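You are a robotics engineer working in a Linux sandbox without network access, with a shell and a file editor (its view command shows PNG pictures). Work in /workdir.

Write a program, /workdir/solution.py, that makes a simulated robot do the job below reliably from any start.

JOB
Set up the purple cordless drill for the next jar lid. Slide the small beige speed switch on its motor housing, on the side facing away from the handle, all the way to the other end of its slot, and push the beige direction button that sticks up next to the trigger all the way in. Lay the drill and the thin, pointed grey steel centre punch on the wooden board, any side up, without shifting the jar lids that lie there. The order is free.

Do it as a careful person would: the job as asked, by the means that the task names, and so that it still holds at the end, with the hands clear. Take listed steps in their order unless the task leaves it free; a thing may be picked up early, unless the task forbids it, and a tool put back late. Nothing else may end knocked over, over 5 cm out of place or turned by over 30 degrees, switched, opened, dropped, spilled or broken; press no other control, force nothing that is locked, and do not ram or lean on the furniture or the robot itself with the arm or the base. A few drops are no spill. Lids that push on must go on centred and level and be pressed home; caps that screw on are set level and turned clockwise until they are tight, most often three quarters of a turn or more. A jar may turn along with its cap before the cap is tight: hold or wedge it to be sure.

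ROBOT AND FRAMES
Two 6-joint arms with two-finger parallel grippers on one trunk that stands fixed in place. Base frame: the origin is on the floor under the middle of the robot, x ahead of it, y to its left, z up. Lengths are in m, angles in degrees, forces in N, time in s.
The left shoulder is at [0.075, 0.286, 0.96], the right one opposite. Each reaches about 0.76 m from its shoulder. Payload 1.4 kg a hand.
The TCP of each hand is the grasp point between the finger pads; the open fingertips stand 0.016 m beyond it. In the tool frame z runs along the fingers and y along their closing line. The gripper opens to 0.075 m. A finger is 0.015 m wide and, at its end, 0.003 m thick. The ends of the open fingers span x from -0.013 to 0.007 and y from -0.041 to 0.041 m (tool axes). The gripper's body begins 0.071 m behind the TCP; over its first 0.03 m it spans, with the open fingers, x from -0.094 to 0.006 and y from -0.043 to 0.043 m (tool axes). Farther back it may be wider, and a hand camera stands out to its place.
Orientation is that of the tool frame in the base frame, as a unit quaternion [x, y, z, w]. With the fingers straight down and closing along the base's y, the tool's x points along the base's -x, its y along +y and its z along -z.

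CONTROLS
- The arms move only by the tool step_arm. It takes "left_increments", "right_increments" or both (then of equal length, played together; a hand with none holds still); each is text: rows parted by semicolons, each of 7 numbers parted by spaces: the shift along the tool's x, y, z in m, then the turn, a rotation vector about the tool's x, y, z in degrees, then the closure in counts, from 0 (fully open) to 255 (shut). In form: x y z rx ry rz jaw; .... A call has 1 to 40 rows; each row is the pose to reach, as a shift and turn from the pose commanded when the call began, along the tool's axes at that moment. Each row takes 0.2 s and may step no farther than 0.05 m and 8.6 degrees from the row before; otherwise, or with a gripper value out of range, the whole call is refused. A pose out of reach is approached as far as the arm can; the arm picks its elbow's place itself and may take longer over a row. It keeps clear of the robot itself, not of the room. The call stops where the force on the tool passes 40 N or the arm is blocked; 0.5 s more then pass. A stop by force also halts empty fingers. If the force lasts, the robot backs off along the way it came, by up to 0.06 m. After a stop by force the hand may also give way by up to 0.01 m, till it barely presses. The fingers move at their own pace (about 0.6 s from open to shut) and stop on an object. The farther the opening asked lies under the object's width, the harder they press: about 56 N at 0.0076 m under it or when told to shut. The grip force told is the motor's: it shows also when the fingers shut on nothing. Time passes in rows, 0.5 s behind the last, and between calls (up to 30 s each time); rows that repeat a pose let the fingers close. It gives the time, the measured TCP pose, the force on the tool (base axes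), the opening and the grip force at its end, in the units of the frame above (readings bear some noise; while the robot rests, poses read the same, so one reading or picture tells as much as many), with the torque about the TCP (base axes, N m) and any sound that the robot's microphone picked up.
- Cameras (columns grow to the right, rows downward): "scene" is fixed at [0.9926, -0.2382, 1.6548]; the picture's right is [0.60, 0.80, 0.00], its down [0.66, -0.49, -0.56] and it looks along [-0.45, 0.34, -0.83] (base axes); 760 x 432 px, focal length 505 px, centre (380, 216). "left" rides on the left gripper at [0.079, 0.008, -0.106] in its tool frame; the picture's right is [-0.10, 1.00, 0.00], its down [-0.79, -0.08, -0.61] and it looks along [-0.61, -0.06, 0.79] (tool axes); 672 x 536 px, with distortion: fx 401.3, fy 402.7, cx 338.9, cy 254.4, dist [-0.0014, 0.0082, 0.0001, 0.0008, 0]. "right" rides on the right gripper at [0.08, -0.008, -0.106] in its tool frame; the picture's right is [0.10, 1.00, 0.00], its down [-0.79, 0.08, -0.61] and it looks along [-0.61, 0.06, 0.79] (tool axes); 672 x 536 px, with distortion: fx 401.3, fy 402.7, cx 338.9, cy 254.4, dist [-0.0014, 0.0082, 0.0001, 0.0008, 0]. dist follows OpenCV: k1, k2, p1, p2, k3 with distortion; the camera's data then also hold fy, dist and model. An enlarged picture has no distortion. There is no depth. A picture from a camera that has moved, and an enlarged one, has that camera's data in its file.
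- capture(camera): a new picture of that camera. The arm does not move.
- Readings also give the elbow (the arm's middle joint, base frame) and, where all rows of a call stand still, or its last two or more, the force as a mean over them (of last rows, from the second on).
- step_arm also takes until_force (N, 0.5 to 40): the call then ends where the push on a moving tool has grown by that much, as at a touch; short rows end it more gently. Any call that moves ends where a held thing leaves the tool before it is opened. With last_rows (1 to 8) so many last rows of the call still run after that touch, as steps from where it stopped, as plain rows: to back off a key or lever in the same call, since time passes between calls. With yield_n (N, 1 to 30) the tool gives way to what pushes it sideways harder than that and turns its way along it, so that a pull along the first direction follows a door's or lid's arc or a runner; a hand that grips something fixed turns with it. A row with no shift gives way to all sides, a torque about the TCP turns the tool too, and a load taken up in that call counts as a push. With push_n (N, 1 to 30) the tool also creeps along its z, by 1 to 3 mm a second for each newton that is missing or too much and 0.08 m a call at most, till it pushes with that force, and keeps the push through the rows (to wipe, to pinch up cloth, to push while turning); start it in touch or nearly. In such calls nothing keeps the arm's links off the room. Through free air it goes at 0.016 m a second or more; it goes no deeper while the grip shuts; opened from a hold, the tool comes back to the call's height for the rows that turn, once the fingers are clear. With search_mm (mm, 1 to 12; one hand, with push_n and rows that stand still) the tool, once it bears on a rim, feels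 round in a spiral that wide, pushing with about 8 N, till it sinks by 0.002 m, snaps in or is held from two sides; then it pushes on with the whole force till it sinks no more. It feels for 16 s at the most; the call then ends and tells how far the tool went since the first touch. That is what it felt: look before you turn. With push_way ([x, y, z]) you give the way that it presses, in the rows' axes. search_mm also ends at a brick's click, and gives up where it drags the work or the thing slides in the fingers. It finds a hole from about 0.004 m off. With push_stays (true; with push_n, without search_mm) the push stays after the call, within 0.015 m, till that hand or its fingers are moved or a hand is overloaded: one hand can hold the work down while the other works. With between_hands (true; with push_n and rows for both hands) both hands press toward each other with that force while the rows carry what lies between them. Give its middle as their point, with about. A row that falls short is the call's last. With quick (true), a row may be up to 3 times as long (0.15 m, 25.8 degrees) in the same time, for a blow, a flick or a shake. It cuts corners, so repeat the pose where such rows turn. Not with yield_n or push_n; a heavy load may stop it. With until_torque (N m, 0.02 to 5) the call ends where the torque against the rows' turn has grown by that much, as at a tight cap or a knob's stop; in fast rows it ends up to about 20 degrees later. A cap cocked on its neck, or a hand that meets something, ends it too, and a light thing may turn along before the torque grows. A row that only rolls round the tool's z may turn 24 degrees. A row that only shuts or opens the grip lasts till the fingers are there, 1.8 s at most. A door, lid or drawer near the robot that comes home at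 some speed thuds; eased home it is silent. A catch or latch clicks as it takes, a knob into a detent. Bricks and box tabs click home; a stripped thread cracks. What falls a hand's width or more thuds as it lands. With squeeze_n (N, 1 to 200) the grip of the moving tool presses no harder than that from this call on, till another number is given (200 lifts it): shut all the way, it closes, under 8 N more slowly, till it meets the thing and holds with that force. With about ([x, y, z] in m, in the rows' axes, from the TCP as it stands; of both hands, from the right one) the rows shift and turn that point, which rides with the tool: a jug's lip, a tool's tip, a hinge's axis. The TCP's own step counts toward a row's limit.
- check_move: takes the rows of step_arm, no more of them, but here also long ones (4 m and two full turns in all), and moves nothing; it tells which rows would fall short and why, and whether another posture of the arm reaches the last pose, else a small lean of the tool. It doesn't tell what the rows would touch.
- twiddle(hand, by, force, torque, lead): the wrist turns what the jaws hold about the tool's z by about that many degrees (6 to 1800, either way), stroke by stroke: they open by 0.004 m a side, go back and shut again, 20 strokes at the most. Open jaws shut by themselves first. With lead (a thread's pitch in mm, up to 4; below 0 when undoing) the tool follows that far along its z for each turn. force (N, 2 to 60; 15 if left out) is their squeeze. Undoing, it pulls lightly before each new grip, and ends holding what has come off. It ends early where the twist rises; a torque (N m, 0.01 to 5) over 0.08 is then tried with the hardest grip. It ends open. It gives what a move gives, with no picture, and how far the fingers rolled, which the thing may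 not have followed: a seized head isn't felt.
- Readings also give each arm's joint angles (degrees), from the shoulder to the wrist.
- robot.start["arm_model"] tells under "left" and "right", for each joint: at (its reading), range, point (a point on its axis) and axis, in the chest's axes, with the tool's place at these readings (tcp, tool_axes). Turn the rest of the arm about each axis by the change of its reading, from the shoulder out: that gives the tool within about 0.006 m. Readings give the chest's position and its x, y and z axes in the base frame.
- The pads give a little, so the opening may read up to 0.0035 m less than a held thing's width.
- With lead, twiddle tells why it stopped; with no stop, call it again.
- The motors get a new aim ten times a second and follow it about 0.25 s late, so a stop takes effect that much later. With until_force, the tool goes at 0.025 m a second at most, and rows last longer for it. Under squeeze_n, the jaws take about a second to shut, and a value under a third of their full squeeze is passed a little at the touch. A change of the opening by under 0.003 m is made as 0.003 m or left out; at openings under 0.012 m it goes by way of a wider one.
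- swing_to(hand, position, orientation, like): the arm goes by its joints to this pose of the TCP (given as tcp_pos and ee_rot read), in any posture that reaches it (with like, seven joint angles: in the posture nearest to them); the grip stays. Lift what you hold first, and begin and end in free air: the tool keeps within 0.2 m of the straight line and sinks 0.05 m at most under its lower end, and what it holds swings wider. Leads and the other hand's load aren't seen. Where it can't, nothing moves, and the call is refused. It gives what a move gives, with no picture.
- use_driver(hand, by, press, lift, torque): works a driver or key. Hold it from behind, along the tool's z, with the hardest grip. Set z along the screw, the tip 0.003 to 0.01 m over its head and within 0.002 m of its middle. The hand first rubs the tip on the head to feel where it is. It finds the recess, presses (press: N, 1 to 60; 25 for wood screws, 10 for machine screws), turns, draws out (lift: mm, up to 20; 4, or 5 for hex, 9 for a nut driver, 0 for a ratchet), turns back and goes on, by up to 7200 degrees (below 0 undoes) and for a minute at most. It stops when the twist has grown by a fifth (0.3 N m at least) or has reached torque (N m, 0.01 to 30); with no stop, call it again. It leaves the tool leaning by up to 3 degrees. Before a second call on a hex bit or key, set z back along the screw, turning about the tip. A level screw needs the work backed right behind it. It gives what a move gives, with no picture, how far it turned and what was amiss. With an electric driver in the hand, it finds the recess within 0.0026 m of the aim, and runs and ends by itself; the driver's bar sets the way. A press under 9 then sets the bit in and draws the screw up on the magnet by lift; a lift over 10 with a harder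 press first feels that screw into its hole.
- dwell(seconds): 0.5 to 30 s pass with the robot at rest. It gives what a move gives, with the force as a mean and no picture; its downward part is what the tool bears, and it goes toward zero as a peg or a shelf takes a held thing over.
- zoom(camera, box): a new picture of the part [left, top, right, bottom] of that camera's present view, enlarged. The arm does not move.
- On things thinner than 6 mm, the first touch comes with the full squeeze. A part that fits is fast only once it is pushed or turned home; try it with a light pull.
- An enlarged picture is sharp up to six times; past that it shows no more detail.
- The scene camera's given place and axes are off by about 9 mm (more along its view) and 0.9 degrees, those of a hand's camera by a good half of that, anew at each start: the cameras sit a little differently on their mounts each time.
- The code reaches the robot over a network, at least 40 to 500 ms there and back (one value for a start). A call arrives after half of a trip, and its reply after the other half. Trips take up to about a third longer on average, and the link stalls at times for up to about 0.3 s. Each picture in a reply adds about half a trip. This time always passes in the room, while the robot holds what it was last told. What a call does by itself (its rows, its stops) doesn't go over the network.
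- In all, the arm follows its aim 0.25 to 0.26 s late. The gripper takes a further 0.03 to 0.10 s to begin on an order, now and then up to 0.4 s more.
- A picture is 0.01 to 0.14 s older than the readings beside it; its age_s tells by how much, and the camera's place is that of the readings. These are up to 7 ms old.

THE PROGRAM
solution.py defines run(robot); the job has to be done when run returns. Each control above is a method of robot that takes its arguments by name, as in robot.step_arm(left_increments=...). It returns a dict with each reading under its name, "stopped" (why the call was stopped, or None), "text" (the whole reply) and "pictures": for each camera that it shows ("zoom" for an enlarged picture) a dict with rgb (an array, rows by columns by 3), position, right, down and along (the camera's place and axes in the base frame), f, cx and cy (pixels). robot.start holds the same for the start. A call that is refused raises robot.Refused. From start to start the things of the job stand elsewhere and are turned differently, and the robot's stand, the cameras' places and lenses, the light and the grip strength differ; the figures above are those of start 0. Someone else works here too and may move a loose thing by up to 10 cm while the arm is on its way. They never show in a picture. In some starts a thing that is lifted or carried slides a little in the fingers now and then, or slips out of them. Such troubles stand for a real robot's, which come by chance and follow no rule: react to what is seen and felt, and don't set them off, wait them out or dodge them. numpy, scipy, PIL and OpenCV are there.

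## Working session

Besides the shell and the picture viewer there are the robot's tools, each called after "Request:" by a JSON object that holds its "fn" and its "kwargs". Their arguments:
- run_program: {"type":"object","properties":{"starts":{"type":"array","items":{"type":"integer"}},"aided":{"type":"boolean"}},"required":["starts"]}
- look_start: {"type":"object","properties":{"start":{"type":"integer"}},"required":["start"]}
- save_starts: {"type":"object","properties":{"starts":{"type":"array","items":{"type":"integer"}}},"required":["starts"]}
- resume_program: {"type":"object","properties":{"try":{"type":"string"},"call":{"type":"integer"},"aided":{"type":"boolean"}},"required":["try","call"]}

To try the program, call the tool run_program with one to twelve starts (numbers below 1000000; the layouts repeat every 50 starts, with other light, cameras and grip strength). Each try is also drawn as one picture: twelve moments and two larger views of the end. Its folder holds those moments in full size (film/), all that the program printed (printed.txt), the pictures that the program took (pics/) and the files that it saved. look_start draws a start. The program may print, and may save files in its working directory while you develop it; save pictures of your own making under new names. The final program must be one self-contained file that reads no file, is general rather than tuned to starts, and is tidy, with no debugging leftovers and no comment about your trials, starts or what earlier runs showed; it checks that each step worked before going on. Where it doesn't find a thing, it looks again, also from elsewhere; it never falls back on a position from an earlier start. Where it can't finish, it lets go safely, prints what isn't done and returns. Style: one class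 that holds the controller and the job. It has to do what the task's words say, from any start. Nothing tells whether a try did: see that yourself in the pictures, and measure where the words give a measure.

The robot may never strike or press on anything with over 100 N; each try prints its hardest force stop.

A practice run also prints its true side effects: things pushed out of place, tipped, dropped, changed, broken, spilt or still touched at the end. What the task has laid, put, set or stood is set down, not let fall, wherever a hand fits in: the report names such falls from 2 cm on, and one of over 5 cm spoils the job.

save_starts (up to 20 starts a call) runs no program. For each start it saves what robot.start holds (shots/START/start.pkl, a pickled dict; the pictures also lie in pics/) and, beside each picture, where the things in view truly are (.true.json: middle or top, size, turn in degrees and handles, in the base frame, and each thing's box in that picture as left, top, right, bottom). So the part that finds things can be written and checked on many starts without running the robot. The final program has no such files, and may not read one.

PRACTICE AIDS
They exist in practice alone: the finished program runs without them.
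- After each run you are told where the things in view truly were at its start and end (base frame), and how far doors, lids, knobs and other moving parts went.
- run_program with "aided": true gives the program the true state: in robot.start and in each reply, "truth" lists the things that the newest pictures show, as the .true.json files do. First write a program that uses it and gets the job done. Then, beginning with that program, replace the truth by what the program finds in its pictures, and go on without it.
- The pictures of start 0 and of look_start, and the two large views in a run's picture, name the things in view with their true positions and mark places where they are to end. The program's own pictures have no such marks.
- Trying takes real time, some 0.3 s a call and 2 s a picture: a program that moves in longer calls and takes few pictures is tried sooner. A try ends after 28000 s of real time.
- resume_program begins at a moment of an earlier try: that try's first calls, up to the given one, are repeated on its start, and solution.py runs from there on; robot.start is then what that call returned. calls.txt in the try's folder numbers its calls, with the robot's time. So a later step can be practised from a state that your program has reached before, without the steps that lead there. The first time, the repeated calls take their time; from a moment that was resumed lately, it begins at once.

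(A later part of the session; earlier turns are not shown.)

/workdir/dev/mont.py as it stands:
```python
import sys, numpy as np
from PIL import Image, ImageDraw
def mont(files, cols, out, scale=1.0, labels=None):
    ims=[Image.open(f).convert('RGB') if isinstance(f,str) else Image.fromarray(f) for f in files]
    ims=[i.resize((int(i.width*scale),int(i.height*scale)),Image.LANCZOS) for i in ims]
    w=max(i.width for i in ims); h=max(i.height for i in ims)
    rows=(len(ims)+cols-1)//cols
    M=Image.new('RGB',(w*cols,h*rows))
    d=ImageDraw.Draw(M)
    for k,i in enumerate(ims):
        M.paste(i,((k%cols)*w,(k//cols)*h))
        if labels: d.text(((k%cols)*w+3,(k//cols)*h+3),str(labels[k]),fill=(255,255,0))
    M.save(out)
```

```bash
cd /workdir; cat > dev/tab.py <<'E'
import json, pickle, numpy as np, glob
def truth(i):
    T={}
    for c in ['scene','left','right']:
        for t in json.load(open(f'/workdir/shots/{i}/pics/000_{c}.true.json'))['things']:
            T.setdefault(t['name'],t)
    return T
if __name__=='__main__':
    names=set()
    for i in range(35):
        T=truth(i); names|=set(T)
        s=pickle.load(open(f'/workdir/shots/{i}/start.pkl','rb'))
        e={'centre':None,'yaw':None,'size':None,'tilt':None,'now':None,'shut_open':None}
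        d=T.get('cordless drill',e); p=T.get('centre punch',e); b=T.get('pine backing board',e)
        print(i,'drill',d['centre'],d['yaw'],d['tilt'],d['size'],'| punch',p['centre'],p['yaw'],'| board',b['centre'],b['yaw'],b['size'],'| sw',T.get('drill speed switch',e)['now'],T.get('drill direction switch',e)['now'])
    print(names)
    for i in range(35):
        s=pickle.load(open(f'/workdir/shots/{i}/start.pkl','rb'))
        print(i,s['left_tcp_pos'],s['left_ee_rot'],s['right_tcp_pos'],s['right_ee_rot'],s['pictures']['scene']['position'],s['pictures']['scene']['f'],s['pictures']['right']['f'],s['chest position'])
E
python3 dev/tab.py
```

```text
0 drill [0.672, -0.16, 0.793] 135.0 90 [0.137, 0.066, 0.178] | punch [0.333, -0.017, 0.765] 155.0 | board [0.639, 0.288, 0.776] 162.0 [0.41, 0.268, 0.033] | sw 0.0 0.004
1 drill [0.601, -0.16, 0.793] 135.0 90 [0.137, 0.066, 0.178] | punch [0.202, 0.034, 0.765] -50.0 | board [0.487, 0.223, 0.776] -37.0 [0.41, 0.268, 0.033] | sw 0.0 None
2 drill [0.637, -0.195, 0.793] 135.0 90 [0.137, 0.066, 0.178] | punch [0.377, 0.104, 0.765] 102.0 | board [0.632, 0.208, 0.776] -58.0 [0.41, 0.268, 0.033] | sw 0.0 0.004
3 drill [0.637, -0.195, 0.793] 135.0 90 [0.137, 0.066, 0.178] | punch [0.298, 0.072, 0.765] -108.0 | board [0.57, 0.2, 0.776] -141.0 [0.41, 0.268, 0.033] | sw 0.0 None
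4 drill [0.707, -0.195, 0.793] 135.0 90 [0.137, 0.066, 0.178] | punch [0.53, -0.034, 0.765] 90.0 | board [0.647, 0.241, 0.776] 40.0 [0.41, 0.268, 0.033] | sw 0.0 0.004
5 drill [0.637, -0.195, 0.793] 135.0 90 [0.137, 0.066, 0.178] | punch [0.319, 0.139, 0.765] 141.0 | board [0.675, 0.229, 0.776] -62.0 [0.41, 0.268, 0.033] | sw 0.0 0.004
6 drill [0.672, -0.231, 0.793] 135.0 90 [0.137, 0.066, 0.178] | punch [0.291, 0.044, 0.765] -161.0 | board [0.562, 0.186, 0.776] 58.0 [0.41, 0.268, 0.033] | sw None None
7 drill [0.672, -0.16, 0.793] 135.0 90 [0.137, 0.066, 0.178] | punch [0.402, 0.014, 0.765] 158.0 | board [0.661, 0.208, 0.776] 34.0 [0.41, 0.268, 0.033] | sw 0.0 0.004
8 drill [0.707, -0.195, 0.793] 135.0 90 [0.137, 0.066, 0.178] | punch [0.446, -0.052, 0.765] 58.0 | board [0.602, 0.177, 0.776] -33.0 [0.41, 0.268, 0.033] | sw None None
9 drill [0.601, -0.16, 0.793] 135.0 90 [0.137, 0.066, 0.178] | punch [0.292, 0.119, 0.765] 159.0 | board [0.501, 0.232, 0.776] 152.0 [0.41, 0.268, 0.033] | sw 0.0 0.004
10 drill [0.637, -0.195, 0.793] 135.0 90 [0.137, 0.066, 0.178] | punch [0.313, 0.027, 0.765] 56.0 | board [0.529, 0.232, 0.776] 42.0 [0.41, 0.268, 0.033] | sw 0.0 0.004
11 drill [0.601, -0.16, 0.793] 135.0 90 [0.137, 0.066, 0.178] | punch [0.241, 0.111, 0.765] 128.0 | board [0.516, 0.204, 0.776] -128.0 [0.41, 0.268, 0.033] | sw 0.0 0.004
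12 drill [0.637, -0.124, 0.793] 135.0 90 [0.137, 0.066, 0.178] | punch [0.435, 0.065, 0.765] 27.0 | board [0.681, 0.323, 0.776] -45.0 [0.41, 0.268, 0.033] | sw 0.0 0.004
13 drill [0.637, -0.195, 0.793] 135.0 90 [0.137, 0.066, 0.178] | punch [0.237, 0.058, 0.765] -93.0 | board [0.554, 0.225, 0.776] 49.0 [0.41, 0.268, 0.033] | sw None None
14 drill [0.601, -0.16, 0.793] 135.0 90 [0.137, 0.066, 0.178] | punch [0.386, 0.09, 0.765] 179.0 | board [0.595, 0.303, 0.776] -139.0 [0.41, 0.268, 0.033] | sw None None
15 drill [0.637, -0.195, 0.793] 135.0 90 [0.137, 0.066, 0.178] | punch [0.356, 0.062, 0.765] -114.0 | board [0.677, 0.195, 0.776] -42.0 [0.41, 0.268, 0.033] | sw 0.0 0.004
16 drill [0.601, -0.16, 0.793] 135.0 90 [0.137, 0.066, 0.178] | punch [0.34, 0.104, 0.765] 1.0 | board [0.531, 0.234, 0.776] -45.0 [0.41, 0.268, 0.033] | sw None None
17 drill [0.637, -0.195, 0.793] 135.0 90 [0.137, 0.066, 0.178] | punch [0.415, -0.017, 0.765] 168.0 | board [0.561, 0.273, 0.776] 30.0 [0.41, 0.268, 0.033] | sw None None
18 drill [0.637, -0.195, 0.793] 135.0 90 [0.137, 0.066, 0.178] | punch [0.363, -0.046, 0.765] 123.0 | board [0.595, 0.204, 0.776] 60.0 [0.41, 0.268, 0.033] | sw None 0.004
19 drill [0.312, -0.538, 0.793] 90.0 90 [0.137, 0.066, 0.178] | punch [0.201, -0.058, 0.765] 92.0 | board [0.577, -0.22, 0.776] -106.0 [0.41, 0.268, 0.033] | sw 0.0 0.004
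20 drill [0.637, -0.195, 0.793] 135.0 90 [0.137, 0.066, 0.178] | punch [0.308, 0.128, 0.765] 64.0 | board [0.647, 0.227, 0.776] -136.0 [0.41, 0.268, 0.033] | sw 0.0 0.004
21 drill [0.601, -0.16, 0.793] 135.0 90 [0.137, 0.066, 0.178] | punch [0.318, 0.082, 0.765] 137.0 | board [0.526, 0.23, 0.776] 125.0 [0.41, 0.268, 0.033] | sw 0.0 0.004
22 drill [0.672, -0.16, 0.793] 135.0 90 [0.137, 0.066, 0.178] | punch [0.411, -0.014, 0.765] 25.0 | board [0.602, 0.234, 0.776] -45.0 [0.41, 0.268, 0.033] | sw 0.0 0.004
23 drill [0.412, -0.188, 0.793] 90.0 90 [0.137, 0.066, 0.178] | punch [0.491, 0.295, 0.765] 123.0 | board [0.684, 0.053, 0.776] 179.0 [0.41, 0.268, 0.033] | sw 0.0 0.004
24 drill [0.637, -0.195, 0.793] 135.0 90 [0.137, 0.066, 0.178] | punch [0.319, -0.017, 0.765] 96.0 | board [0.569, 0.21, 0.776] -17.0 [0.41, 0.268, 0.033] | sw 0.0 0.004
25 drill [0.601, -0.16, 0.793] 135.0 90 [0.137, 0.066, 0.178] | punch [0.233, 0.035, 0.765] 98.0 | board [0.489, 0.248, 0.776] -162.0 [0.41, 0.268, 0.033] | sw 0.0 0.004
26 drill [0.672, -0.231, 0.793] 135.0 90 [0.137, 0.066, 0.178] | punch [0.354, 0.172, 0.765] -56.0 | board [0.711, 0.185, 0.776] -130.0 [0.41, 0.268, 0.033] | sw 0.0 0.004
27 drill [0.672, -0.16, 0.793] 135.0 90 [0.137, 0.066, 0.178] | punch [0.505, 0.063, 0.765] -35.0 | board [0.69, 0.239, 0.776] -47.0 [0.41, 0.268, 0.033] | sw 0.0 0.004
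28 drill [0.672, -0.231, 0.793] 135.0 90 [0.137, 0.066, 0.178] | punch [0.316, 0.016, 0.765] -44.0 | board [0.548, 0.217, 0.776] -138.0 [0.41, 0.268, 0.033] | sw None None
29 drill [0.672, -0.16, 0.793] 135.0 90 [0.137, 0.066, 0.178] | punch [0.44, 0.136, 0.765] 157.0 | board [0.602, 0.234, 0.776] -45.0 [0.41, 0.268, 0.033] | sw 0.0 0.004
30 drill [0.637, -0.195, 0.793] 135.0 90 [0.137, 0.066, 0.178] | punch [0.35, 0.063, 0.765] -58.0 | board [0.628, 0.224, 0.776] 15.0 [0.41, 0.268, 0.033] | sw 0.0 0.004
31 drill [0.637, -0.195, 0.793] 135.0 90 [0.137, 0.066, 0.178] | punch [0.267, 0.099, 0.765] 125.0 | board [0.573, 0.22, 0.776] -148.0 [0.41, 0.268, 0.033] | sw 0.0 0.004
32 drill [0.672, -0.23, 0.793] 135.0 90 [0.137, 0.066, 0.178] | punch [0.258, 0.021, 0.765] 13.0 | board [0.522, 0.075, 0.776] 128.0 [0.41, 0.268, 0.033] | sw 0.0 0.004
33 drill [0.601, -0.16, 0.793] 135.0 90 [0.137, 0.066, 0.178] | punch [0.265, 0.05, 0.765] 49.0 | board [0.531, 0.243, 0.776] -97.0 [0.41, 0.268, 0.033] | sw 0.0 0.004
34 drill [0.707, -0.195, 0.793] 135.0 90 [0.137, 0.066, 0.178] | punch [0.479, -0.062, 0.765] 109.0 | board [0.593, 0.236, 0.776] 65.0 [0.41, 0.268, 0.033] | sw 0.0 0.004
{'pine backing board', 'drill trigger', 'drill speed switch', 'tall chalkboard sticker', 'oval chalkboard sticker', 'long chalkboard sticker', 'metal shaving', 'marker cap', 'drilled jar lid', 'pilot-holed jar lid', 'sticker card', 'battery pack', 'centre punch', 'drill chuck', 'chalk marker', 'drill direction switch', 'wood shaving', 'screw band', 'backing board', 'cordless drill'}
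0 [0.2635, 0.0664, 0.9855] [0.003, 1.0, -0.004, -0.002] [0.2818, -0.1781, 1.0227] [0.0, 1.0, 0.004, 0.001] [ 0.9926 -0.2382  1.6548] 504.9 401.3 [-0.0, -0.0001, 0.96]
1 [0.2527, 0.0996, 1.0212] [0.002, 1.0, -0.004, -0.002] [0.2399, -0.4881, 1.0157] [0.0, 1.0, -0.007, -0.001] [ 1.2979 -0.1022  1.8085] 593.5 401.3 [0.0001, 0.0001, 0.9599]
2 [0.2676, 0.0581, 0.9861] [0.002, 1.0, 0.0, 0.003] [0.2393, -0.4896, 1.0231] [0.002, 1.0, -0.008, 0.0] [ 1.0737 -0.5325  1.5126] 565.3 401.3 [-0.0, 0.0001, 0.9601]
3 [0.2648, 0.07, 0.9856] [0.001, 1.0, 0.0, 0.004] [0.2391, -0.4933, 0.9836] [0.002, 1.0, -0.006, -0.001] [ 1.4304 -0.5925  1.576 ] 593.5 401.3 [-0.0001, -0.0, 0.9599]
4 [0.2622, 0.0714, 0.9863] [0.002, 1.0, -0.006, -0.001] [0.238, -0.4937, 0.9836] [0.003, 1.0, -0.006, -0.001] [ 0.6845 -0.7295  1.6206] 593.5 401.3 [0.0001, 0.0, 0.9601]
5 [0.3085, 0.1237, 1.0069] [0.002, 1.0, -0.003, -0.001] [0.2428, -0.4849, 0.9839] [0.001, 1.0, -0.005, 0.001] [ 1.2471 -0.3942  1.4681] 593.5 401.3 [-0.0001, 0.0, 0.96]
6 [0.2693, 0.05, 0.9861] [0.001, 1.0, -0.001, 0.004] [0.2254, -0.5042, 0.9841] [0.002, 1.0, -0.005, -0.001] [ 1.0178 -0.7434  1.9025] 593.5 401.3 [-0.0, -0.0001, 0.9601]
7 [0.2644, 0.0694, 0.9858] [0.002, 1.0, 0.0, 0.003] [0.35, -0.2524, 0.9856] [0.001, 1.0, 0.003, 0.003] [0.5214 0.6242 1.5922] 529.0 401.3 [0.0001, 0.0001, 0.96]
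8 [0.2714, 0.0382, 0.9864] [0.0, 1.0, 0.0, 0.004] [0.2319, -0.4942, 0.9838] [0.001, 1.0, -0.005, 0.0] [ 1.2881 -0.6893  1.7219] 593.5 401.3 [0.0001, -0.0001, 0.9601]
9 [0.3063, 0.128, 0.986] [0.002, 1.0, 0.003, -0.003] [0.248, -0.4818, 0.9831] [-0.001, 1.0, -0.007, -0.001] [ 0.4902 -0.7052  1.5378] 593.5 401.3 [-0.0001, 0.0, 0.96]
10 [0.2612, 0.0818, 0.9857] [0.001, 1.0, -0.001, 0.004] [0.2337, -0.4933, 1.0317] [0.001, 1.0, -0.005, -0.002] [ 0.9357 -0.2807  1.7035] 498.8 401.3 [-0.0, -0.0001, 0.96]
11 [0.2611, 0.0839, 1.0205] [-0.001, 1.0, 0.001, 0.002] [0.2464, -0.4823, 0.9835] [0.002, 1.0, -0.006, -0.002] [ 0.3311 -0.5744  1.6916] 593.5 401.3 [-0.0002, 0.0001, 0.9602]
12 [0.306, 0.1364, 0.9861] [0.001, 1.0, -0.002, 0.007] [0.2583, -0.4657, 0.985] [0.0, 1.0, -0.004, -0.003] [ 0.9529 -0.5924  1.5252] 593.5 401.3 [0.0002, -0.0, 0.96]
13 [0.2584, 0.0809, 0.9854] [0.002, 1.0, 0.003, -0.005] [0.2334, -0.493, 0.9839] [0.002, 1.0, -0.005, -0.001] [0.2384 0.6344 1.5738] 488.5 401.3 [0.0001, -0.0, 0.9601]
14 [0.2614, 0.0852, 0.9847] [-0.002, 1.0, 0.003, 0.002] [0.2561, -0.4776, 0.984] [0.003, 1.0, -0.005, 0.0] [ 1.1612 -0.87    1.6393] 593.5 401.3 [-0.0001, 0.0001, 0.9601]
15 [0.2677, 0.0553, 0.9857] [0.002, 1.0, 0.0, 0.004] [0.2351, -0.4915, 0.9839] [0.001, 1.0, -0.005, -0.002] [ 1.1178 -0.3705  1.586 ] 593.5 401.3 [0.0, 0.0002, 0.9598]
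16 [0.2493, 0.1088, 1.0157] [0.002, 1.0, 0.0, -0.003] [0.2456, -0.4809, 1.0138] [0.001, 1.0, -0.004, -0.002] [ 1.3509 -0.5218  1.6018] 593.5 401.3 [0.0, -0.0, 0.96]
17 [0.2674, 0.0649, 0.986] [-0.001, 1.0, -0.002, 0.007] [0.237, -0.4947, 0.9844] [0.0, 1.0, -0.004, -0.002] [ 1.0185 -0.0032  1.7376] 524.8 401.3 [0.0001, -0.0001, 0.9599]
18 [0.271, 0.0368, 0.9858] [0.001, 1.0, 0.0, 0.003] [0.2297, -0.4966, 0.9842] [0.001, 1.0, -0.006, -0.001] [ 1.0494 -0.1813  1.6973] 582.5 401.3 [0.0, -0.0001, 0.96]
19 [0.2717, -0.0019, 0.9871] [0.002, 1.0, -0.004, -0.002] [0.2489, -0.3032, 1.0086] [-0.005, 1.0, 0.003, -0.001] [ 0.0097 -0.7142  1.5771] 503.5 401.3 [-0.0001, -0.0001, 0.96]
20 [0.3141, 0.117, 0.9853] [0.0, 1.0, 0.002, 0.002] [0.2426, -0.4836, 1.0321] [0.0, 1.0, -0.005, -0.001] [ 0.7587 -0.5408  1.707 ] 593.5 401.3 [-0.0002, 0.0001, 0.9601]
21 [0.2646, 0.0735, 0.9856] [0.001, 1.0, -0.002, 0.006] [0.331, -0.2151, 0.9857] [0.0, 1.0, 0.006, 0.004] [ 0.8721 -0.4091  1.4923] 507.8 401.3 [-0.0, -0.0001, 0.96]
22 [0.2659, 0.0636, 0.9857] [0.001, 1.0, 0.001, 0.003] [0.2921, -0.1604, 0.985] [0.001, 1.0, 0.003, -0.001] [ 0.9849 -0.4291  1.412 ] 500.4 401.3 [-0.0001, -0.0002, 0.96]
23 [0.312, 0.1139, 0.9856] [0.002, 1.0, -0.002, -0.002] [0.2966, -0.1502, 0.9851] [-0.002, 1.0, 0.003, -0.002] [ 0.481  -0.7506  1.3707] 585.7 401.3 [0.0001, 0.0, 0.9599]
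24 [0.3167, 0.1025, 0.9862] [0.002, 1.0, -0.004, 0.001] [0.2272, -0.4909, 1.0098] [0.004, 1.0, -0.003, -0.002] [ 0.1616 -0.5616  1.7137] 593.5 401.3 [0.0, -0.0002, 0.9601]
25 [0.3176, 0.108, 0.9854] [-0.002, 1.0, 0.003, 0.003] [0.3325, -0.2098, 0.9851] [-0.001, 1.0, 0.003, -0.002] [0.336  0.583  1.6194] 451.1 401.3 [-0.0001, 0.0001, 0.9599]
26 [0.2694, 0.0475, 0.986] [0.002, 1.0, 0.0, 0.004] [0.2381, -0.4956, 0.9843] [0.002, 1.0, -0.006, 0.0] [ 0.5308 -0.7723  1.6154] 593.5 401.3 [0.0003, 0.0002, 0.9601]
27 [0.2602, 0.0774, 0.9858] [0.002, 1.0, -0.003, -0.002] [0.2458, -0.4775, 1.0133] [0.002, 1.0, -0.006, -0.001] [ 0.8012 -0.6338  1.6378] 593.5 401.3 [-0.0001, 0.0001, 0.96]
28 [0.2686, 0.0529, 0.9861] [0.002, 1.0, 0.0, 0.004] [0.2309, -0.4961, 1.0294] [0.001, 1.0, -0.004, -0.001] [0.3908 0.5279 1.6912] 467.3 401.3 [-0.0002, -0.0, 0.9599]
29 [0.3163, 0.1036, 0.9859] [0.003, 1.0, -0.003, 0.001] [0.2985, -0.1472, 0.9854] [-0.002, 1.0, 0.005, 0.0] [ 1.0089 -0.4206  1.3948] 507.1 401.3 [0.0001, 0.0, 0.96]
30 [0.2697, 0.047, 0.986] [0.001, 1.0, 0.0, 0.004] [0.3132, -0.2385, 1.0174] [0.0, 1.0, 0.003, -0.001] [ 1.2128 -0.6203  1.741 ] 593.5 401.3 [0.0001, 0.0, 0.9601]
31 [0.2644, 0.0658, 1.0201] [0.002, 1.0, -0.005, 0.0] [0.2434, -0.49, 0.9843] [0.001, 1.0, -0.003, 0.002] [ 1.0166 -0.5187  1.5376] 564.8 401.3 [0.0002, 0.0001, 0.9599]
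32 [0.2643, 0.0664, 0.9865] [0.002, 1.0, 0.005, 0.001] [0.3101, -0.2428, 0.9852] [0.0, 1.0, 0.004, 0.0] [0.268  0.4369 1.5245] 440.1 401.3 [-0.0002, 0.0001, 0.9599]
33 [0.256, 0.0924, 1.0058] [0.002, 1.0, -0.004, -0.001] [0.3259, -0.2214, 0.9854] [-0.001, 1.0, 0.003, -0.001] [0.0977 0.7344 1.9043] 593.5 401.3 [0.0, 0.0001, 0.9599]
34 [0.2684, 0.0532, 0.9859] [0.002, 1.0, 0.0, 0.003] [0.3227, -0.2264, 1.0181] [0.0, 1.0, 0.004, -0.001] [ 1.0916 -0.4176  1.423 ] 513.6 401.3 [0.0001, 0.0, 0.9598]
```

Request:
{"fn": "save_starts", "kwargs": {"starts": [35,36,37,38,39,40,41,42,43,44,45,46,47,48,49]}}

```text
shots/35: start.pkl, pics/000_scene.true.json, pics/000_right.true.json, pics/000_left.true.json
shots/36: start.pkl, pics/000_scene.true.json, pics/000_right.true.json, pics/000_left.true.json
shots/37: start.pkl, pics/000_scene.true.json, pics/000_right.true.json, pics/000_left.true.json
shots/38: start.pkl, pics/000_scene.true.json, pics/000_right.true.json, pics/000_left.true.json
shots/39: start.pkl, pics/000_scene.true.json, pics/000_right.true.json, pics/000_left.true.json
shots/40: start.pkl, pics/000_scene.true.json, pics/000_right.true.json, pics/000_left.true.json
shots/41: start.pkl, pics/000_scene.true.json, pics/000_right.true.json, pics/000_left.true.json
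shots/42: start.pkl, pics/000_scene.true.json, pics/000_right.true.json, pics/000_left.true.json
shots/43: start.pkl, pics/000_scene.true.json, pics/000_right.true.json, pics/000_left.true.json
shots/44: start.pkl, pics/000_scene.true.json, pics/000_right.true.json, pics/000_left.true.json
shots/45: start.pkl, pics/000_scene.true.json, pics/000_right.true.json, pics/000_left.true.json
shots/46: start.pkl, pics/000_scene.true.json, pics/000_right.true.json, pics/000_left.true.json
shots/47: start.pkl, pics/000_scene.true.json, pics/000_right.true.json, pics/000_left.true.json
shots/48: start.pkl, pics/000_scene.true.json, pics/000_right.true.json, pics/000_left.true.json
shots/49: start.pkl, pics/000_scene.true.json, pics/000_right.true.json, pics/000_left.true.json
```

```bash
cd /workdir; cat > dev/tab2.py <<'E'
from tab import *
for i in range(35,50):
    T=truth(i)
    e={'centre':None,'yaw':None,'size':None,'tilt':None,'now':None,'shut_open':None}
    d=T.get('cordless drill',e); p=T.get('centre punch',e); b=T.get('pine backing board',e)
    print(i,'drill',d['centre'],d['yaw'],'| punch',p['centre'],p['yaw'],'| board',b['centre'],b['yaw'],'| sw',T.get('drill speed switch',e)['now'],T.get('drill direction switch',e)['now'])
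# things in the board's frame
for i in range(0,50,5):
    b=truth(i)['pine backing board']; a=np.radians(b['yaw']); R=np.array([[np.cos(a),-np.sin(a)],[np.sin(a),np.cos(a)]])
    seen=set()
    for c in ['scene','left','right']:
        for t in json.load(open(f'/workdir/shots/{i}/pics/000_{c}.true.json'))['things']:
            if t['name'] in('backing board','screw band','drilled jar lid','pilot-holed jar lid','metal shaving','wood shaving','battery pack'):
                p=t.get('centre',t.get('top'))
                seen.add((t['name'],tuple(float(x) for x in np.round(R.T@(np.array(p[:2])-b['centre'][:2]),3)),p[2],tuple(t['size'])))
    print(i,sorted(seen))
E
cd dev; python3 tab2.py
```

```text
35 drill [0.707, -0.195, 0.793] 135.0 | punch [0.471, -0.006, 0.765] -136.0 | board [0.637, 0.278, 0.776] 39.0 | sw 0.0 0.004
36 drill [0.637, -0.195, 0.793] 135.0 | punch [0.347, 0.028, 0.765] -126.0 | board [0.586, 0.245, 0.776] -43.0 | sw 0.0 0.004
37 drill [0.637, -0.195, 0.793] 135.0 | punch [0.33, 0.215, 0.765] -40.0 | board [0.571, 0.256, 0.776] -52.0 | sw 0.0 0.004
38 drill [0.672, -0.231, 0.793] 135.0 | punch [0.393, 0.009, 0.765] 111.0 | board [0.65, 0.143, 0.776] -149.0 | sw 0.0 None
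39 drill [0.707, -0.195, 0.793] 135.0 | punch [0.398, 0.042, 0.765] -121.0 | board [0.607, 0.209, 0.776] -52.0 | sw 0.0 0.004
40 drill [0.672, -0.231, 0.793] 135.0 | punch [0.381, -0.036, 0.765] 34.0 | board [0.6, 0.162, 0.776] -66.0 | sw 0.0 None
41 drill [0.672, -0.231, 0.793] 135.0 | punch [0.294, 0.109, 0.765] -93.0 | board [0.597, 0.079, 0.776] -143.0 | sw None 0.004
42 drill [0.637, -0.195, 0.793] 135.0 | punch [0.269, 0.089, 0.765] -130.0 | board [0.584, 0.267, 0.776] 58.0 | sw 0.0 None
43 drill [0.637, -0.195, 0.793] 135.0 | punch [0.238, 0.155, 0.765] -22.0 | board [0.588, 0.238, 0.776] 76.0 | sw 0.0 0.004
44 drill [0.672, -0.23, 0.793] 135.0 | punch [0.379, 0.049, 0.765] -90.0 | board [0.703, 0.203, 0.776] -112.0 | sw None None
45 drill [0.672, -0.23, 0.793] 135.0 | punch [0.336, 0.102, 0.765] 156.0 | board [0.623, 0.208, 0.776] 67.0 | sw 0.0 0.004
46 drill [0.601, -0.16, 0.793] 135.0 | punch [0.318, -0.025, 0.765] -68.0 | board [0.546, 0.207, 0.776] 17.0 | sw 0.0 0.004
47 drill [0.672, -0.231, 0.793] 135.0 | punch [0.413, -0.002, 0.765] -29.0 | board [0.618, 0.192, 0.776] 161.0 | sw 0.0 0.004
48 drill [0.637, -0.124, 0.793] 135.0 | punch [0.321, 0.018, 0.765] 28.0 | board [0.517, 0.264, 0.776] 135.0 | sw 0.0 0.004
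49 drill [0.637, -0.195, 0.793] 135.0 | punch [0.415, 0.08, 0.765] -46.0 | board [0.613, 0.265, 0.776] -22.0 | sw None 0.004
0 [('backing board', (-0.05, -0.001), 0.793, (0.26, 0.22)), ('pilot-holed jar lid', (0.156, 0.063), 0.796, (0.068, 0.068, 0.004)), ('screw band', (0.156, 0.063), 0.801, (0.072, 0.072, 0.016))]
5 [('backing board', (-0.05, -0.001), 0.793, (0.26, 0.22)), ('drilled jar lid', (0.065, -0.041), 0.796, (0.068, 0.068, 0.004)), ('screw band', (0.065, -0.041), 0.801, (0.072, 0.072, 0.016))]
10 [('backing board', (-0.05, -0.002), 0.793, (0.26, 0.22)), ('drilled jar lid', (0.065, -0.041), 0.796, (0.068, 0.068, 0.004)), ('screw band', (0.065, -0.041), 0.801, (0.072, 0.072, 0.016))]
15 [('backing board', (-0.05, -0.001), 0.793, (0.26, 0.22))]
20 [('backing board', (-0.05, -0.0), 0.793, (0.26, 0.22)), ('drilled jar lid', (0.065, -0.041), 0.796, (0.068, 0.068, 0.004)), ('pilot-holed jar lid', (0.157, 0.062), 0.796, (0.068, 0.068, 0.004)), ('screw band', (0.065, -0.041), 0.801, (0.072, 0.072, 0.016)), ('screw band', (0.157, 0.062), 0.801, (0.072, 0.072, 0.016))]
25 [('backing board', (-0.051, -0.0), 0.793, (0.26, 0.22)), ('battery pack', (-0.07, 0.384), 0.793, (0.084, 0.066, 0.058)), ('drilled jar lid', (0.065, -0.041), 0.796, (0.068, 0.068, 0.004)), ('metal shaving', (0.167, -0.023), 0.794, (0.005, 0.003, 0.001)), ('pilot-holed jar lid', (0.157, 0.063), 0.796, (0.068, 0.068, 0.004)), ('screw band', (0.065, -0.041), 0.801, (0.072, 0.072, 0.016)), ('screw band', (0.157, 0.063), 0.801, (0.072, 0.072, 0.016)), ('wood shaving', (0.102, -0.059), 0.794, (0.008, 0.006, 0.002))]
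30 [('backing board', (-0.05, -0.001), 0.793, (0.26, 0.22))]
35 [('backing board', (-0.051, -0.001), 0.793, (0.26, 0.22))]
40 [('backing board', (-0.05, -0.001), 0.793, (0.26, 0.22)), ('drilled jar lid', (0.066, -0.04), 0.796, (0.068, 0.068, 0.004)), ('screw band', (0.066, -0.04), 0.801, (0.072, 0.072, 0.016))]
45 [('backing board', (-0.05, -0.0), 0.793, (0.26, 0.22))]
```

```bash
cd /workdir
cat > dev/kin.py <<'E'
import numpy as np, pickle
from scipy.spatial.transform import Rotation as Rot
def rot(axis,deg): return Rot.from_rotvec(np.asarray(axis,float)*np.radians(deg)).as_matrix()
class Arm:
    def __init__(s,m,chest=(0,0,0.96)):
        idx=[i for i,r in enumerate(m['range']) if r[1]>r[0]]
        s.idx=idx
        s.at=np.array(m['at'])[idx]; s.rng=np.array(m['range'])[idx]
        s.pt=np.array(m['point'])[idx]+chest; s.ax=np.array(m['axis'])[idx]
        s.ax/=np.linalg.norm(s.ax,axis=1)[:,None]
        s.tcp=np.array(m['tcp'])+chest; s.R=np.array(m['tool_axes']).T
    def fk(s,q):
        R=np.eye(3); t=np.zeros(3); P=[];A=[]
        for p,a,d in zip(s.pt,s.ax,np.asarray(q)-s.at):
            P.append(R@p+t);A.append(R@a)
            r=rot(a,d); t=t+R@(p-r@p); R=R@r
        return R@s.tcp+t,R@s.R,np.array(P),np.array(A)
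    def ik(s,p,R,q0=None,n=100):
        q=np.array(s.at if q0 is None else q0,float)
        for i in range(n):
            pp,RR,P,A=s.fk(q)
            e=np.r_[p-pp,0.2*Rot.from_matrix(R@RR.T).as_rotvec()]
            if np.linalg.norm(e)<1e-4: return q,True
            J=np.r_[np.cross(A,pp-P).T,0.2*A.T]
            dq=np.degrees(np.linalg.solve(J.T@J+1e-5*np.eye(6),J.T@e))
            dq*=min(1,20/np.abs(dq).max())
            q=np.clip(q+dq,s.rng[:,0],s.rng[:,1])
        return q,False
if __name__=='__main__':
    np.set_printoptions(precision=4,suppress=True)
    for st in (0,1,19):
      s=pickle.load(open(f'/workdir/shots/{st}/start.pkl','rb'))
      for h in ('left','right'):
        a=Arm(s['arm_model'][h])
        p,R,P,A=a.fk([0,0,90,0,90,0])
        print(h,p,R,P,A,sep='\n')
      break
E
cd dev; python3 kin.py
```

```text
left
[0.5653 0.3    1.24  ]
[[ 0.0001  0.0001  1.    ]
 [ 0.      1.     -0.0001]
 [-1.     -0.      0.0001]]
[[0.06   0.3    0.9191]
 [0.08   0.3    0.96  ]
 [0.08   0.3    1.224 ]
 [0.325  0.3    1.284 ]
 [0.3989 0.3    1.3235]
 [0.4343 0.3    1.284 ]]
[[ 0.      0.     -1.    ]
 [ 0.      1.      0.    ]
 [ 0.      1.     -0.    ]
 [ 0.      1.      0.    ]
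 [-0.0001  0.      1.    ]
 [-1.      0.0001 -0.0001]]
right
[ 0.5653 -0.3     1.2401]
[[ 0.      0.0001  1.    ]
 [-0.      1.     -0.0001]
 [-1.     -0.      0.    ]]
[[ 0.06   -0.3     0.9191]
 [ 0.08   -0.2999  0.96  ]
 [ 0.08   -0.3     1.224 ]
 [ 0.325  -0.2999  1.2841]
 [ 0.399  -0.3     1.3235]
 [ 0.4343 -0.3     1.2841]]
[[ 0.      0.      1.    ]
 [ 0.      1.      0.    ]
 [ 0.      1.      0.    ]
 [ 0.      1.      0.    ]
 [-0.      0.     -1.    ]
 [ 1.     -0.0001  0.    ]]
```

```bash
cd /workdir; cat > dev/base.py <<'E'
import numpy as np, pickle, cv2
from scipy.spatial.transform import Rotation as Rot
np.set_printoptions(precision=4,suppress=True,linewidth=160)
def rot(axis,deg): return Rot.from_rotvec(np.asarray(axis,float)*np.radians(deg)).as_matrix()
X,Y,Z=np.eye(3)
DOWN=np.diag([-1.,1.,-1.])
def tool(heading,tilt,roll=0,side=0):
    """fingers lean by tilt from straight down toward heading; roll about the fingers"""
    return rot(Z,heading)@rot(Y,-tilt)@rot(X,side)@DOWN@rot(Z,roll)
BASE={'left':np.array([0.06,0.3,0.96]),'right':np.array([0.06,-0.3,0.96])}
def ik(hand,p,R):
    W=p-0.0439*R[:,0]-0.1663*R[:,2]-BASE[hand]
    h=np.arctan2(W[1],W[0]); r=np.hypot(W[0],W[1])-0.02
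    L=rot(Z,-np.degrees(h))@R; z=L[:,2]
    yaw=np.degrees(np.arcsin(np.clip(z[1],-1,1))); pitch=np.arctan2(-z[2],z[0])
    a=r-0.074*np.cos(pitch); b=W[2]+0.074*np.sin(pitch)
    d=np.hypot(a,b); l1,l2=0.264,0.2522
    c=(d*d-l1*l1-l2*l2)/(2*l1*l2)
    if abs(c)>1: return None
    e=np.arccos(c); q2=np.degrees(np.arctan2(a,b)-np.arctan2(l2*np.sin(e),l1+l2*np.cos(e)))
    q3=np.degrees(e)+13.76; q4=np.degrees(pitch)-(q2+q3-90)
    M=rot(Z,-yaw)@rot(Y,-np.degrees(pitch))@L
    roll=np.degrees(np.arctan2(M[1,0],-M[2,0]))
    return np.array([np.degrees(h),q2,q3,q4,yaw,roll,d])
def ok(q): return q is not None and abs(q[3])<87 and abs(q[4])<87 and abs(q[5])<117 and q[2]<174 and q[1]<117
class Ctl:
    def __init__(s,robot):
        s.r=robot; s.last=robot.start; s.jaw={'left':0,'right':0}; s.n=0; s.log=[]
    def pose(s,h):
        return np.array(s.last[h+'_tcp_pos']),Rot.from_quat(s.last[h+'_ee_rot']).as_matrix()
    def keep(s,o,tag):
        s.last=o if 'left_tcp_pos' in o else s.last
        s.log.append((tag,o)); return o
    def save(s,name='log.pkl'):
        pickle.dump([(t,dict(o)) for t,o in s.log],open(name,'wb'))
    def show(s,h,tag=''):
        o=s.last
        print(tag,'t',o['t'],h,o[h+'_tcp_pos'],'F',o[h+'_force'],'M',o[h+'_moment'],'w',o[h+'_width'],o[h+'_grip_force'],'q',o[h+'_joint angles'],o.get('stopped'),list(o.get('pictures',{})))
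    def swing(s,h,p,R):
        o=s.r.swing_to(hand=h,position=[float(v) for v in p],orientation=[float(v) for v in Rot.from_matrix(R).as_quat()])
        return s.keep(o,'swing')
    def rows(s,h,dp,dr,jaw=None,step=0.03,astep=6,hold=0,**kw):
        if jaw is not None: s.jaw[h]=jaw
        n=int(max(1,np.ceil(np.linalg.norm(dp)/step),np.ceil(np.linalg.norm(dr)/astep)))
        fr=[(i+1)/n for i in range(n)]+[1]*hold
        txt=';'.join(' '.join(f'{v:.5f}' for v in np.r_[np.array(dp)*f,np.array(dr)*f])+f' {int(s.jaw[h])}' for f in fr)
        return s.keep(s.r.step_arm(**{h+'_increments':txt},**kw),'step')
    def goto(s,h,p,R=None,**kw):
        p0,R0=s.pose(h)
        dr=np.zeros(3) if R is None else np.degrees(Rot.from_matrix(R0.T@R).as_rotvec())
        return s.rows(h,R0.T@(np.array(p)-p0),dr,**kw)
    def cap(s,cam,tag='cap'): return s.keep(s.r.capture(camera=cam),tag)
    def zoom(s,cam,box,tag='zoom'): return s.keep(s.r.zoom(camera=cam,box=[int(round(b)) for b in box]),tag)
def proj(pic,P):
    d=np.asarray(P)-pic['position']; z=d@pic['along']
    return np.stack([pic['cx']+pic['f']*(d@pic['right'])/z,pic['cy']+pic.get('fy',pic['f'])*(d@pic['down'])/z],-1)
def truthof(o):
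    return {t['name']:t for t in o.get('truth',[])}
E
cat > dev/e1.py <<'E'
def run(robot):
    c=Ctl(robot); c.log.append(('start',robot.start))
    print(robot.start.get('truth'))
    D=np.array([0.672,-0.16,0.793])
    sc=robot.start['pictures']['scene']
    o=c.zoom('scene',[230,230,400,400]); print(o['text']); print({k:(v if k!='rgb' else v.shape) for k,v in o['pictures']['zoom'].items()})
    c.zoom('scene',[240,300,330,380])
    c.zoom('scene',[250,160,320,220])
    for p,R in [((0.47,-0.19,0.95),tool(13,5)),((0.45,-0.36,0.90),tool(40,25)),((0.52,-0.33,0.87),tool(45,30)),((0.50,-0.05,0.92),tool(-25,20)),((0.56,-0.18,0.91),tool(13,20))]:
        p=np.array(p); print(ik('right',p,R))
        try: o=c.swing('right',p,R)
        except robot.Refused as e: print('refused',e); continue
        c.show('right'); print(o['text'][:200])
        o=c.cap('right'); pic=o['pictures']['right']
        u,v=proj(pic,D+[-0.03,-0.01,0])
        u=np.clip(u,130,672-130); v=np.clip(v,104,536-104)
        o=c.zoom('right',[u-130,v-104,u+130,v+104]); print({k:(v if k!='rgb' else v.shape) for k,v in o['pictures']['zoom'].items()})
    o=c.rows('right',[0,0,-0.03],[0,0,0],jaw=255,hold=3); c.show('right'); print(o['text'])
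    c.zoom('scene',[180,120,480,420])
    c.save()
E
cd dev; python3 -c "
from base import *
import pickle
s=pickle.load(open('../shots/0/start.pkl','rb'))
for h in ('left','right'):
    print(ik(h,np.array(s[h+'_tcp_pos']),Rot.from_quat(s[h+'_ee_rot']).as_matrix()),s[h+'_joint angles'])
for p,R in [((0.47,-0.19,0.95),tool(13,5)),((0.45,-0.36,0.90),tool(40,25)),((0.52,-0.33,0.87),tool(45,30)),((0.50,-0.05,0.92),tool(-25,20)),((0.56,-0.18,0.91),tool(13,20))]:
    print(ik('right',np.array(p),R), np.array(p)+R@[0.08,-0.008,-0.106])
"; cat base.py e1.py > ../solution.py
```

```text
[-43.1489  14.8918  86.4853  78.4781  -0.4916 -42.8058   0.4157] [43.2, 15.0, 0.0, 86.3, 78.6, 89.6, 42.9]
[24.4346  4.7992 89.8334 85.0735  0.3699 24.4356  0.4066] [24.4, 4.8, 0.0, 89.8, 85.1, 89.6, 24.4]
[14.8883 42.3927 52.6467 79.9632 -0.1645  1.8811  0.4868] [ 0.3851 -0.2178  1.0486]
[-12.2494  20.3392  98.8533  44.8743  19.5213 -49.4913   0.3804] [ 0.3653 -0.4415  0.9623]
[ -8.2294  33.8533  86.8109  40.2703  23.6107 -49.209    0.4149] [ 0.4392 -0.4221  0.9218]
[ 31.0725  54.7243  37.2896  76.5028 -16.4865  54.4034   0.5054] [ 0.3956 -0.0102  0.9922]
[13.5113 49.8936 49.1466 60.9606 -0.1749  0.4804  0.4918] [ 0.4532 -0.2129  0.9822]
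```

Request:
{"fn": "run_program", "kwargs": {"starts": [0], "aided": true}}

```text
start 0: the program ran to its end; ended at 13 s after 20 calls; force stops 0; side effects: none; picture: runs/004_start0/film.png
truly, at the start (base frame, m): drill speed switch middle [0.598, -0.214, 0.793], slid to 0.0 (shut 0.0, open 0.009); drill direction switch middle [0.647, -0.176, 0.797], slid to 0.004 (shut -0.004, open 0.004); cordless drill middle [0.672, -0.16, 0.793], turned 135.0 degrees; backing board top [0.687, 0.273, 0.793], turned 162.0 degrees; centre punch middle [0.333, -0.017, 0.765], turned 155.0 degrees; pine backing board middle [0.639, 0.288, 0.776], turned 162.0 degrees; screw band middle [0.471, 0.276, 0.801], turned -123.0 degrees; drill chuck middle [0.56, -0.134, 0.793], turned to -0.0 degrees (shut 0.0, open 360.0); pilot-holed jar lid middle [0.471, 0.276, 0.796], turned -123.0 degrees; chalk marker middle [0.354, 0.398, 0.768], turned -41.0 degrees; drill trigger middle [0.648, -0.151, 0.793], slid to -0.0 (shut 0.0, open 0.007); tall chalkboard sticker middle [0.269, 0.425, 0.761], turned -49.0 degrees
truly, at the end (base frame, m): drill speed switch middle [0.598, -0.214, 0.793], slid to 0.0 (shut 0.0, open 0.009); drill direction switch middle [0.647, -0.176, 0.797], slid to 0.004 (shut -0.004, open 0.004); cordless drill middle [0.672, -0.16, 0.793], turned 135.0 degrees; backing board top [0.687, 0.273, 0.793], turned 162.0 degrees; centre punch middle [0.333, -0.017, 0.765], turned 155.0 degrees; pine backing board middle [0.639, 0.288, 0.776], turned 162.0 degrees; drill chuck middle [0.56, -0.134, 0.793], turned to -0.0 degrees (shut 0.0, open 360.0); drill trigger middle [0.648, -0.151, 0.793], slid to -0.0 (shut 0.0, open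 0.007); battery pack middle [0.745, -0.096, 0.793], turned 135.0 degrees; screw band middle [0.471, 0.276, 0.801], turned -123.0 degrees; pilot-holed jar lid middle [0.471, 0.276, 0.796], turned -123.0 degrees; chalk marker middle [0.354, 0.398, 0.768], turned -41.0 degrees; tall chalkboard sticker middle [0.269, 0.425, 0.761], turned -49.0 degrees
truly, parts that move: drill speed switch slides from 0 (shut) to 9 (open) mm: 0 at the start, 0 to 0 on the way, 0 at the end; drill direction switch slides from -4 (shut) to 4 (open) mm: 4 at the start, 4 to 4 on the way, 4 at the end; drill chuck turns from 0 (shut) to 360 (open) degrees: -0 at the start, -0 to -0 on the way, -0 at the end; drill trigger slides from 0 (shut) to 7 (open) mm: -0 at the start, -0 to -0 on the way, -0 at the end
right': array([-0.758 ,  0.6502, -0.0504]), 'down': array([0.2153, 0.3224, 0.9218]), 'along': array([ 0.6157,  0.6879, -0.3843]), 'f': 1037.6, 'cx': 286.8, 'cy': 259.4, 'age_s': 0.051, 'rgb': (538, 672, 3)}
[ 31.0725  54.7243  37.2896  76.5028 -16.4865  54.4034   0.5054]
 t 8.5 right [0.499, -0.048, 0.9232] F [-10.6, -5.3, -4.3] M [0.1, -0.02, 0.04] w 0.075 0.0 q [31.2, 54.0, 0.0, 37.8, 76.1, 106.1, 54.0] None []
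t: 8.5
left_tcp_pos: [0.2635, 0.0665, 0.9855]
left_ee_rot: [0.003, 1.0, -0.004, -0.002]
left_force: [-0.4, 0.4, -0.2]
left_moment: [-0.02, 0.02, 0.01]
left_width: 0.075
left_grip_force: 0.0
left_joint
{'position': array([ 0.3949, -0.0102,  0.9969]), 'right': array([ 0.3296,  0.9437, -0.0256]), 'down': array([ 0.513 , -0.1563,  0.8441]), 'along': array([ 0.7926, -0.2914, -0.5356]), 'f': 1036.6, 'cx': 524.5, 'cy': 326.5, 'age_s': 0.038, 'rgb': (538, 672, 3)}
[13.5113 49.8936 49.1466 60.9606 -0.1749  0.4804  0.4918]
 t 10.5 right [0.5596, -0.1825, 0.9022] F [9.2, 1.9, 1.4] M [-0.06, 0.01, -0.03] w 0.075 0.1 q [13.3, 51.4, 0.0, 48.1, 61.8, 90.6, 0.8] None []
t: 10.5
left_tcp_pos: [0.2636, 0.0664, 0.9855]
left_ee_rot: [0.003, 1.0, -0.004, -0.002]
left_force: [0.8, 0.5, -0.6]
left_moment: [0.0, 0.03, 0.01]
left_width: 0.075
left_grip_force: 0.1
left_joint a
{'position': array([ 0.4553, -0.2138,  0.9778]), 'right': array([-0.3008,  0.9529, -0.0382]), 'down': array([0.5201, 0.1975, 0.831 ]), 'along': array([ 0.7994,  0.2301, -0.555 ]), 'f': 1036.9, 'cx': 364.3, 'cy': 457.7, 'age_s': 0.05, 'rgb': (538, 672, 3)}
 t 12.7 right [0.55, -0.1844, 0.9299] F [-0.1, -1.0, -1.9] M [-0.03, -0.08, -0.03] w 0.0 38.9 q [13.3, 48.4, 0.0, 47.1, 65.5, 90.4, 0.7] None []
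t: 12.7
left_tcp_pos: [0.2636, 0.0664, 0.9855]
left_ee_rot: [0.003, 1.0, -0.004, -0.002]
left_force: [-0.5, -1.3, -0.7]
left_mean force: [0.13, 0.04, 0.16]
left_moment: [-0.01, 0.0, 0.03]
left_width: 0.075
left_grip_force: 0.0
left_joint angles: [43.2, 15.0, 0.0, 86.4, 78.6, 89.6, 42.9]
left_elbow: [0.124, 0.2401, 1.2151]
right_tcp_pos: [0.55, -0.1844, 0.9299]
right_ee_rot: [-0.108, 0.98, 0.017, 0.164]
right_force: [-0.1, -1.0, -1.9]
right_mean force: [-0.41, -0.37, -2.15]
right_moment: [-0.03, -0.08, -0.03]
right_width: 0.0
right_grip_force: 38.9
right_joint angles: [13.3, 48.4, 0.0, 47.1, 65.5, 90.4, 0.7]
right_elbow: [0.272, -0.25, 1.1349]
right joints allow a turn about the tool's z of: [120.0, -120.0]
chest position: [-0.0, -0.0001, 0.96]
chest axes: [[1.0, 0.0, 0.0], [0.0, 1.0, 0.0], [0.0, 0.0, 1.0]]
```

```bash
cd /workdir; ls -R runs/004_start0 | head -70; cat runs/004_start0/printed.txt | cut -c1-260 | head -60; cat runs/004_start0/calls.txt | cut -c1-200
```

```text
runs/004_start0:
calls.txt
film
film.png
log.pkl
pics
printed.txt
solution.py

runs/004_start0/film:
00_0s.png
01_0s.png
02_5s.png
03_5s.png
04_5s.png
05_5s.png
06_11s.png
07_11s.png
08_11s.png
09_11s.png
10_13s.png
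11_13s.png

runs/004_start0/pics:
000_left.json
000_left.png
000_right.json
000_right.png
000_scene.json
000_scene.png
001_zoom.json
001_zoom.png
002_zoom.json
002_zoom.png
003_zoom.json
003_zoom.png
005_right.json
005_right.png
006_zoom.json
006_zoom.png
008_right.json
008_right.png
009_zoom.json
009_zoom.png
012_right.json
012_right.png
013_zoom.json
013_zoom.png
015_right.json
015_right.png
016_zoom.json
016_zoom.png
019_right.json
019_right.png
020_zoom.json
020_zoom.png
022_zoom.json
022_zoom.png
[{'name': 'drill speed switch', 'centre': [0.598, -0.214, 0.793], 'moves': 'slides', 'axis': [0.71, -0.71, 0.0], 'now': 0.0, 'shut_open': [0.0, 0.009]}, {'name': 'drill direction switch', 'centre': [0.647, -0.176, 0.797], 'moves': 'slides', 'axis': [0.0, 0.0, 
2.54 times; it has an f, cx and cy of its own
{'position': array([ 0.9926, -0.2382,  1.6548]), 'right': array([0.5976, 0.8018, 0.    ]), 'down': array([ 0.6629, -0.4941, -0.5625]), 'along': array([-0.451 ,  0.3362, -0.8268]), 'f': 1283.0, 'cx': 545.2, 'cy': -35.6, 'age_s': 0.081, 'rgb': (432, 760, 3)}
[14.8883 42.3927 52.6467 79.9632 -0.1645  1.8811  0.4868]
 t 2.5 right [0.4706, -0.1888, 0.9505] F [-3.7, -0.1, -0.6] M [0.07, -0.05, -0.06] w 0.075 0.1 q [14.9, 42.1, 0.0, 53.0, 79.4, 90.0, 2.2] None []
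t: 2.5
left_tcp_pos: [0.2636, 0.0665, 0.9855]
left_ee_rot: [0.003, 1.0, -0.004, -0.002]
left_force: [0.7, 0.2, -0.7]
left_moment: [0.01, 0.05, 0.02]
left_width: 0.075
left_grip_force: 0.0
left_joint a
{'position': array([ 0.386 , -0.2165,  1.0494]), 'right': array([-0.3106,  0.9505, -0.0065]), 'down': array([0.6944, 0.2317, 0.6813]), 'along': array([ 0.6491,  0.2071, -0.732 ]), 'f': 1036.9, 'cx': 431.5, 'cy': 231.2, 'age_s': 0.054, 'rgb': (538, 672, 3)}
[-12.2494  20.3392  98.8533  44.8743  19.5213 -49.4913   0.3804]
 t 4.6 right [0.4499, -0.3601, 0.8969] F [4.3, -0.7, 0.7] M [-0.02, 0.1, -0.05] w 0.075 0.0 q [-12.1, 21.1, 0.0, 98.4, 45.2, 70.8, -49.3] None []
t: 4.6
left_tcp_pos: [0.2635, 0.0663, 0.9855]
left_ee_rot: [0.003, 1.0, -0.004, -0.002]
left_force: [-1.0, -0.1, 0.6]
left_moment: [-0.06, -0.01, -0.03]
left_width: 0.075
left_grip_force: 0.0
left_joi
{'position': array([ 0.3669, -0.4409,  0.9614]), 'right': array([-0.7039,  0.7096, -0.0329]), 'down': array([0.3136, 0.3519, 0.8819]), 'along': array([ 0.6374,  0.6104, -0.4701]), 'f': 1037.2, 'cx': 325.7, 'cy': 187.3, 'age_s': 0.049, 'rgb': (538, 672, 3)}
[ -8.2294  33.8533  86.8109  40.2703  23.6107 -49.209    0.4149]
 t 6.3 right [0.5179, -0.3325, 0.8727] F [-8.4, 2.0, 0.2] M [-0.05, 0.01, -0.05] w 0.075 0.0 q [-8.5, 33.3, 0.0, 87.1, 40.6, 66.6, -49.2] None []
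t: 6.3
left_tcp_pos: [0.2636, 0.0665, 0.9855]
left_ee_rot: [0.003, 1.0, -0.004, -0.002]
left_force: [-0.1, 0.3, -1.0]
left_moment: [0.02, -0.03, -0.01]
left_width: 0.075
left_grip_force: 0.0
left_join
{'position': array([ 0.4374, -0.4233,  0.9261]), 'right': array([-0.758 ,  0.6502, -0.0504]), 'down': array([0.2153, 0.3224, 0.9218]), 'along': array([ 0.6157,  0.6879, -0.3843]), 'f': 1037.6, 'cx': 286.8, 'cy': 259.4, 'age_s': 0.051, 'rgb': (538, 672, 3)}
[ 31.0725  54.7243  37.2896  76.5028 -16.4865  54.4034   0.5054]
 t 8.5 right [0.499, -0.048, 0.9232] F [-10.6, -5.3, -4.3] M [0.1, -0.02, 0.04] w 0.075 0.0 q [31.2, 54.0, 0.0, 37.8, 76.1, 106.1, 54.0] None []
t: 8.5
left_tcp_pos: [0.2635, 0.0665, 0.9855]
left_ee_rot: [0.003, 1.0, -0.004, -0.002]
left_force: [-0.4, 0.4, -0.2]
left_moment: [-0.02, 0.02, 0.01]
left_width: 0.075
left_grip_force: 0.0
left_joint
{'position': array([ 0.3949, -0.0102,  0.9969]), 'right': array([ 0.3296,  0.9437, -0.0256]), 'down': array([ 0.513 , -0.1563,  0.8441]), 'along': array([ 0.7926, -0.2914, -0.5356]), 'f': 1036.6, 'cx': 524.5, 'cy': 326.5, 'age_s': 0.038, 'rgb': (538, 672, 3)}
[13.5113 49.8936 49.1466 60.9606 -0.1749  0.4804  0.4918]
 t 10.5 right [0.5596, -0.1825, 0.9022] F [9.2, 1.9, 1.4] M [-0.06, 0.01, -0.03] w 0.075 0.1 q [13.3, 51.4, 0.0, 48.1, 61.8, 90.6, 0.8] None []
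t: 10.5
left_tcp_pos: [0.2636, 0.0664, 0.9855]
left_ee_rot: [0.003, 1.0, -0.004, -0.002]
left_force: [0.8, 0.5, -0.6]
left_moment: [0.0, 0.03, 0.01]
left_width: 0.075
left_grip_force: 0.1
left_joint a
{'position': array([ 0.4553, -0.2138,  0.9778]), 'right': array([-0.3008,  0.9529, -0.0382]), 'down': array([0.5201, 0.1975, 0.831 ]), 'along': array([ 0.7994,  0.2301, -0.555 ]), 'f': 1036.9, 'cx': 364.3, 'cy': 457.7, 'age_s': 0.05, 'rgb': (538, 672, 3)}
 t 12.7 right [0.55, -0.1844, 0.9299] F [-0.1, -1.0, -1.9] M [-0.03, -0.08, -0.03] w 0.0 38.9 q [13.3, 48.4, 0.0, 47.1, 65.5, 90.4, 0.7] None []
t: 12.7
1 0.1 s zoom
2 0.5 s zoom
3 1.0 s zoom
4 2.5 s swing_to
5 2.7 s capture
6 3.0 s zoom
7 4.6 s swing_to
8 4.8 s capture
9 5.1 s zoom
10 6.3 s swing_to
11 6.5 s capture
12 6.8 s zoom
13 8.5 s swing_to
14 8.8 s capture
15 9.1 s zoom
16 10.5 s swing_to
17 10.7 s capture
18 11.1 s zoom
19 12.7 s step_arm
20 12.9 s zoom
```

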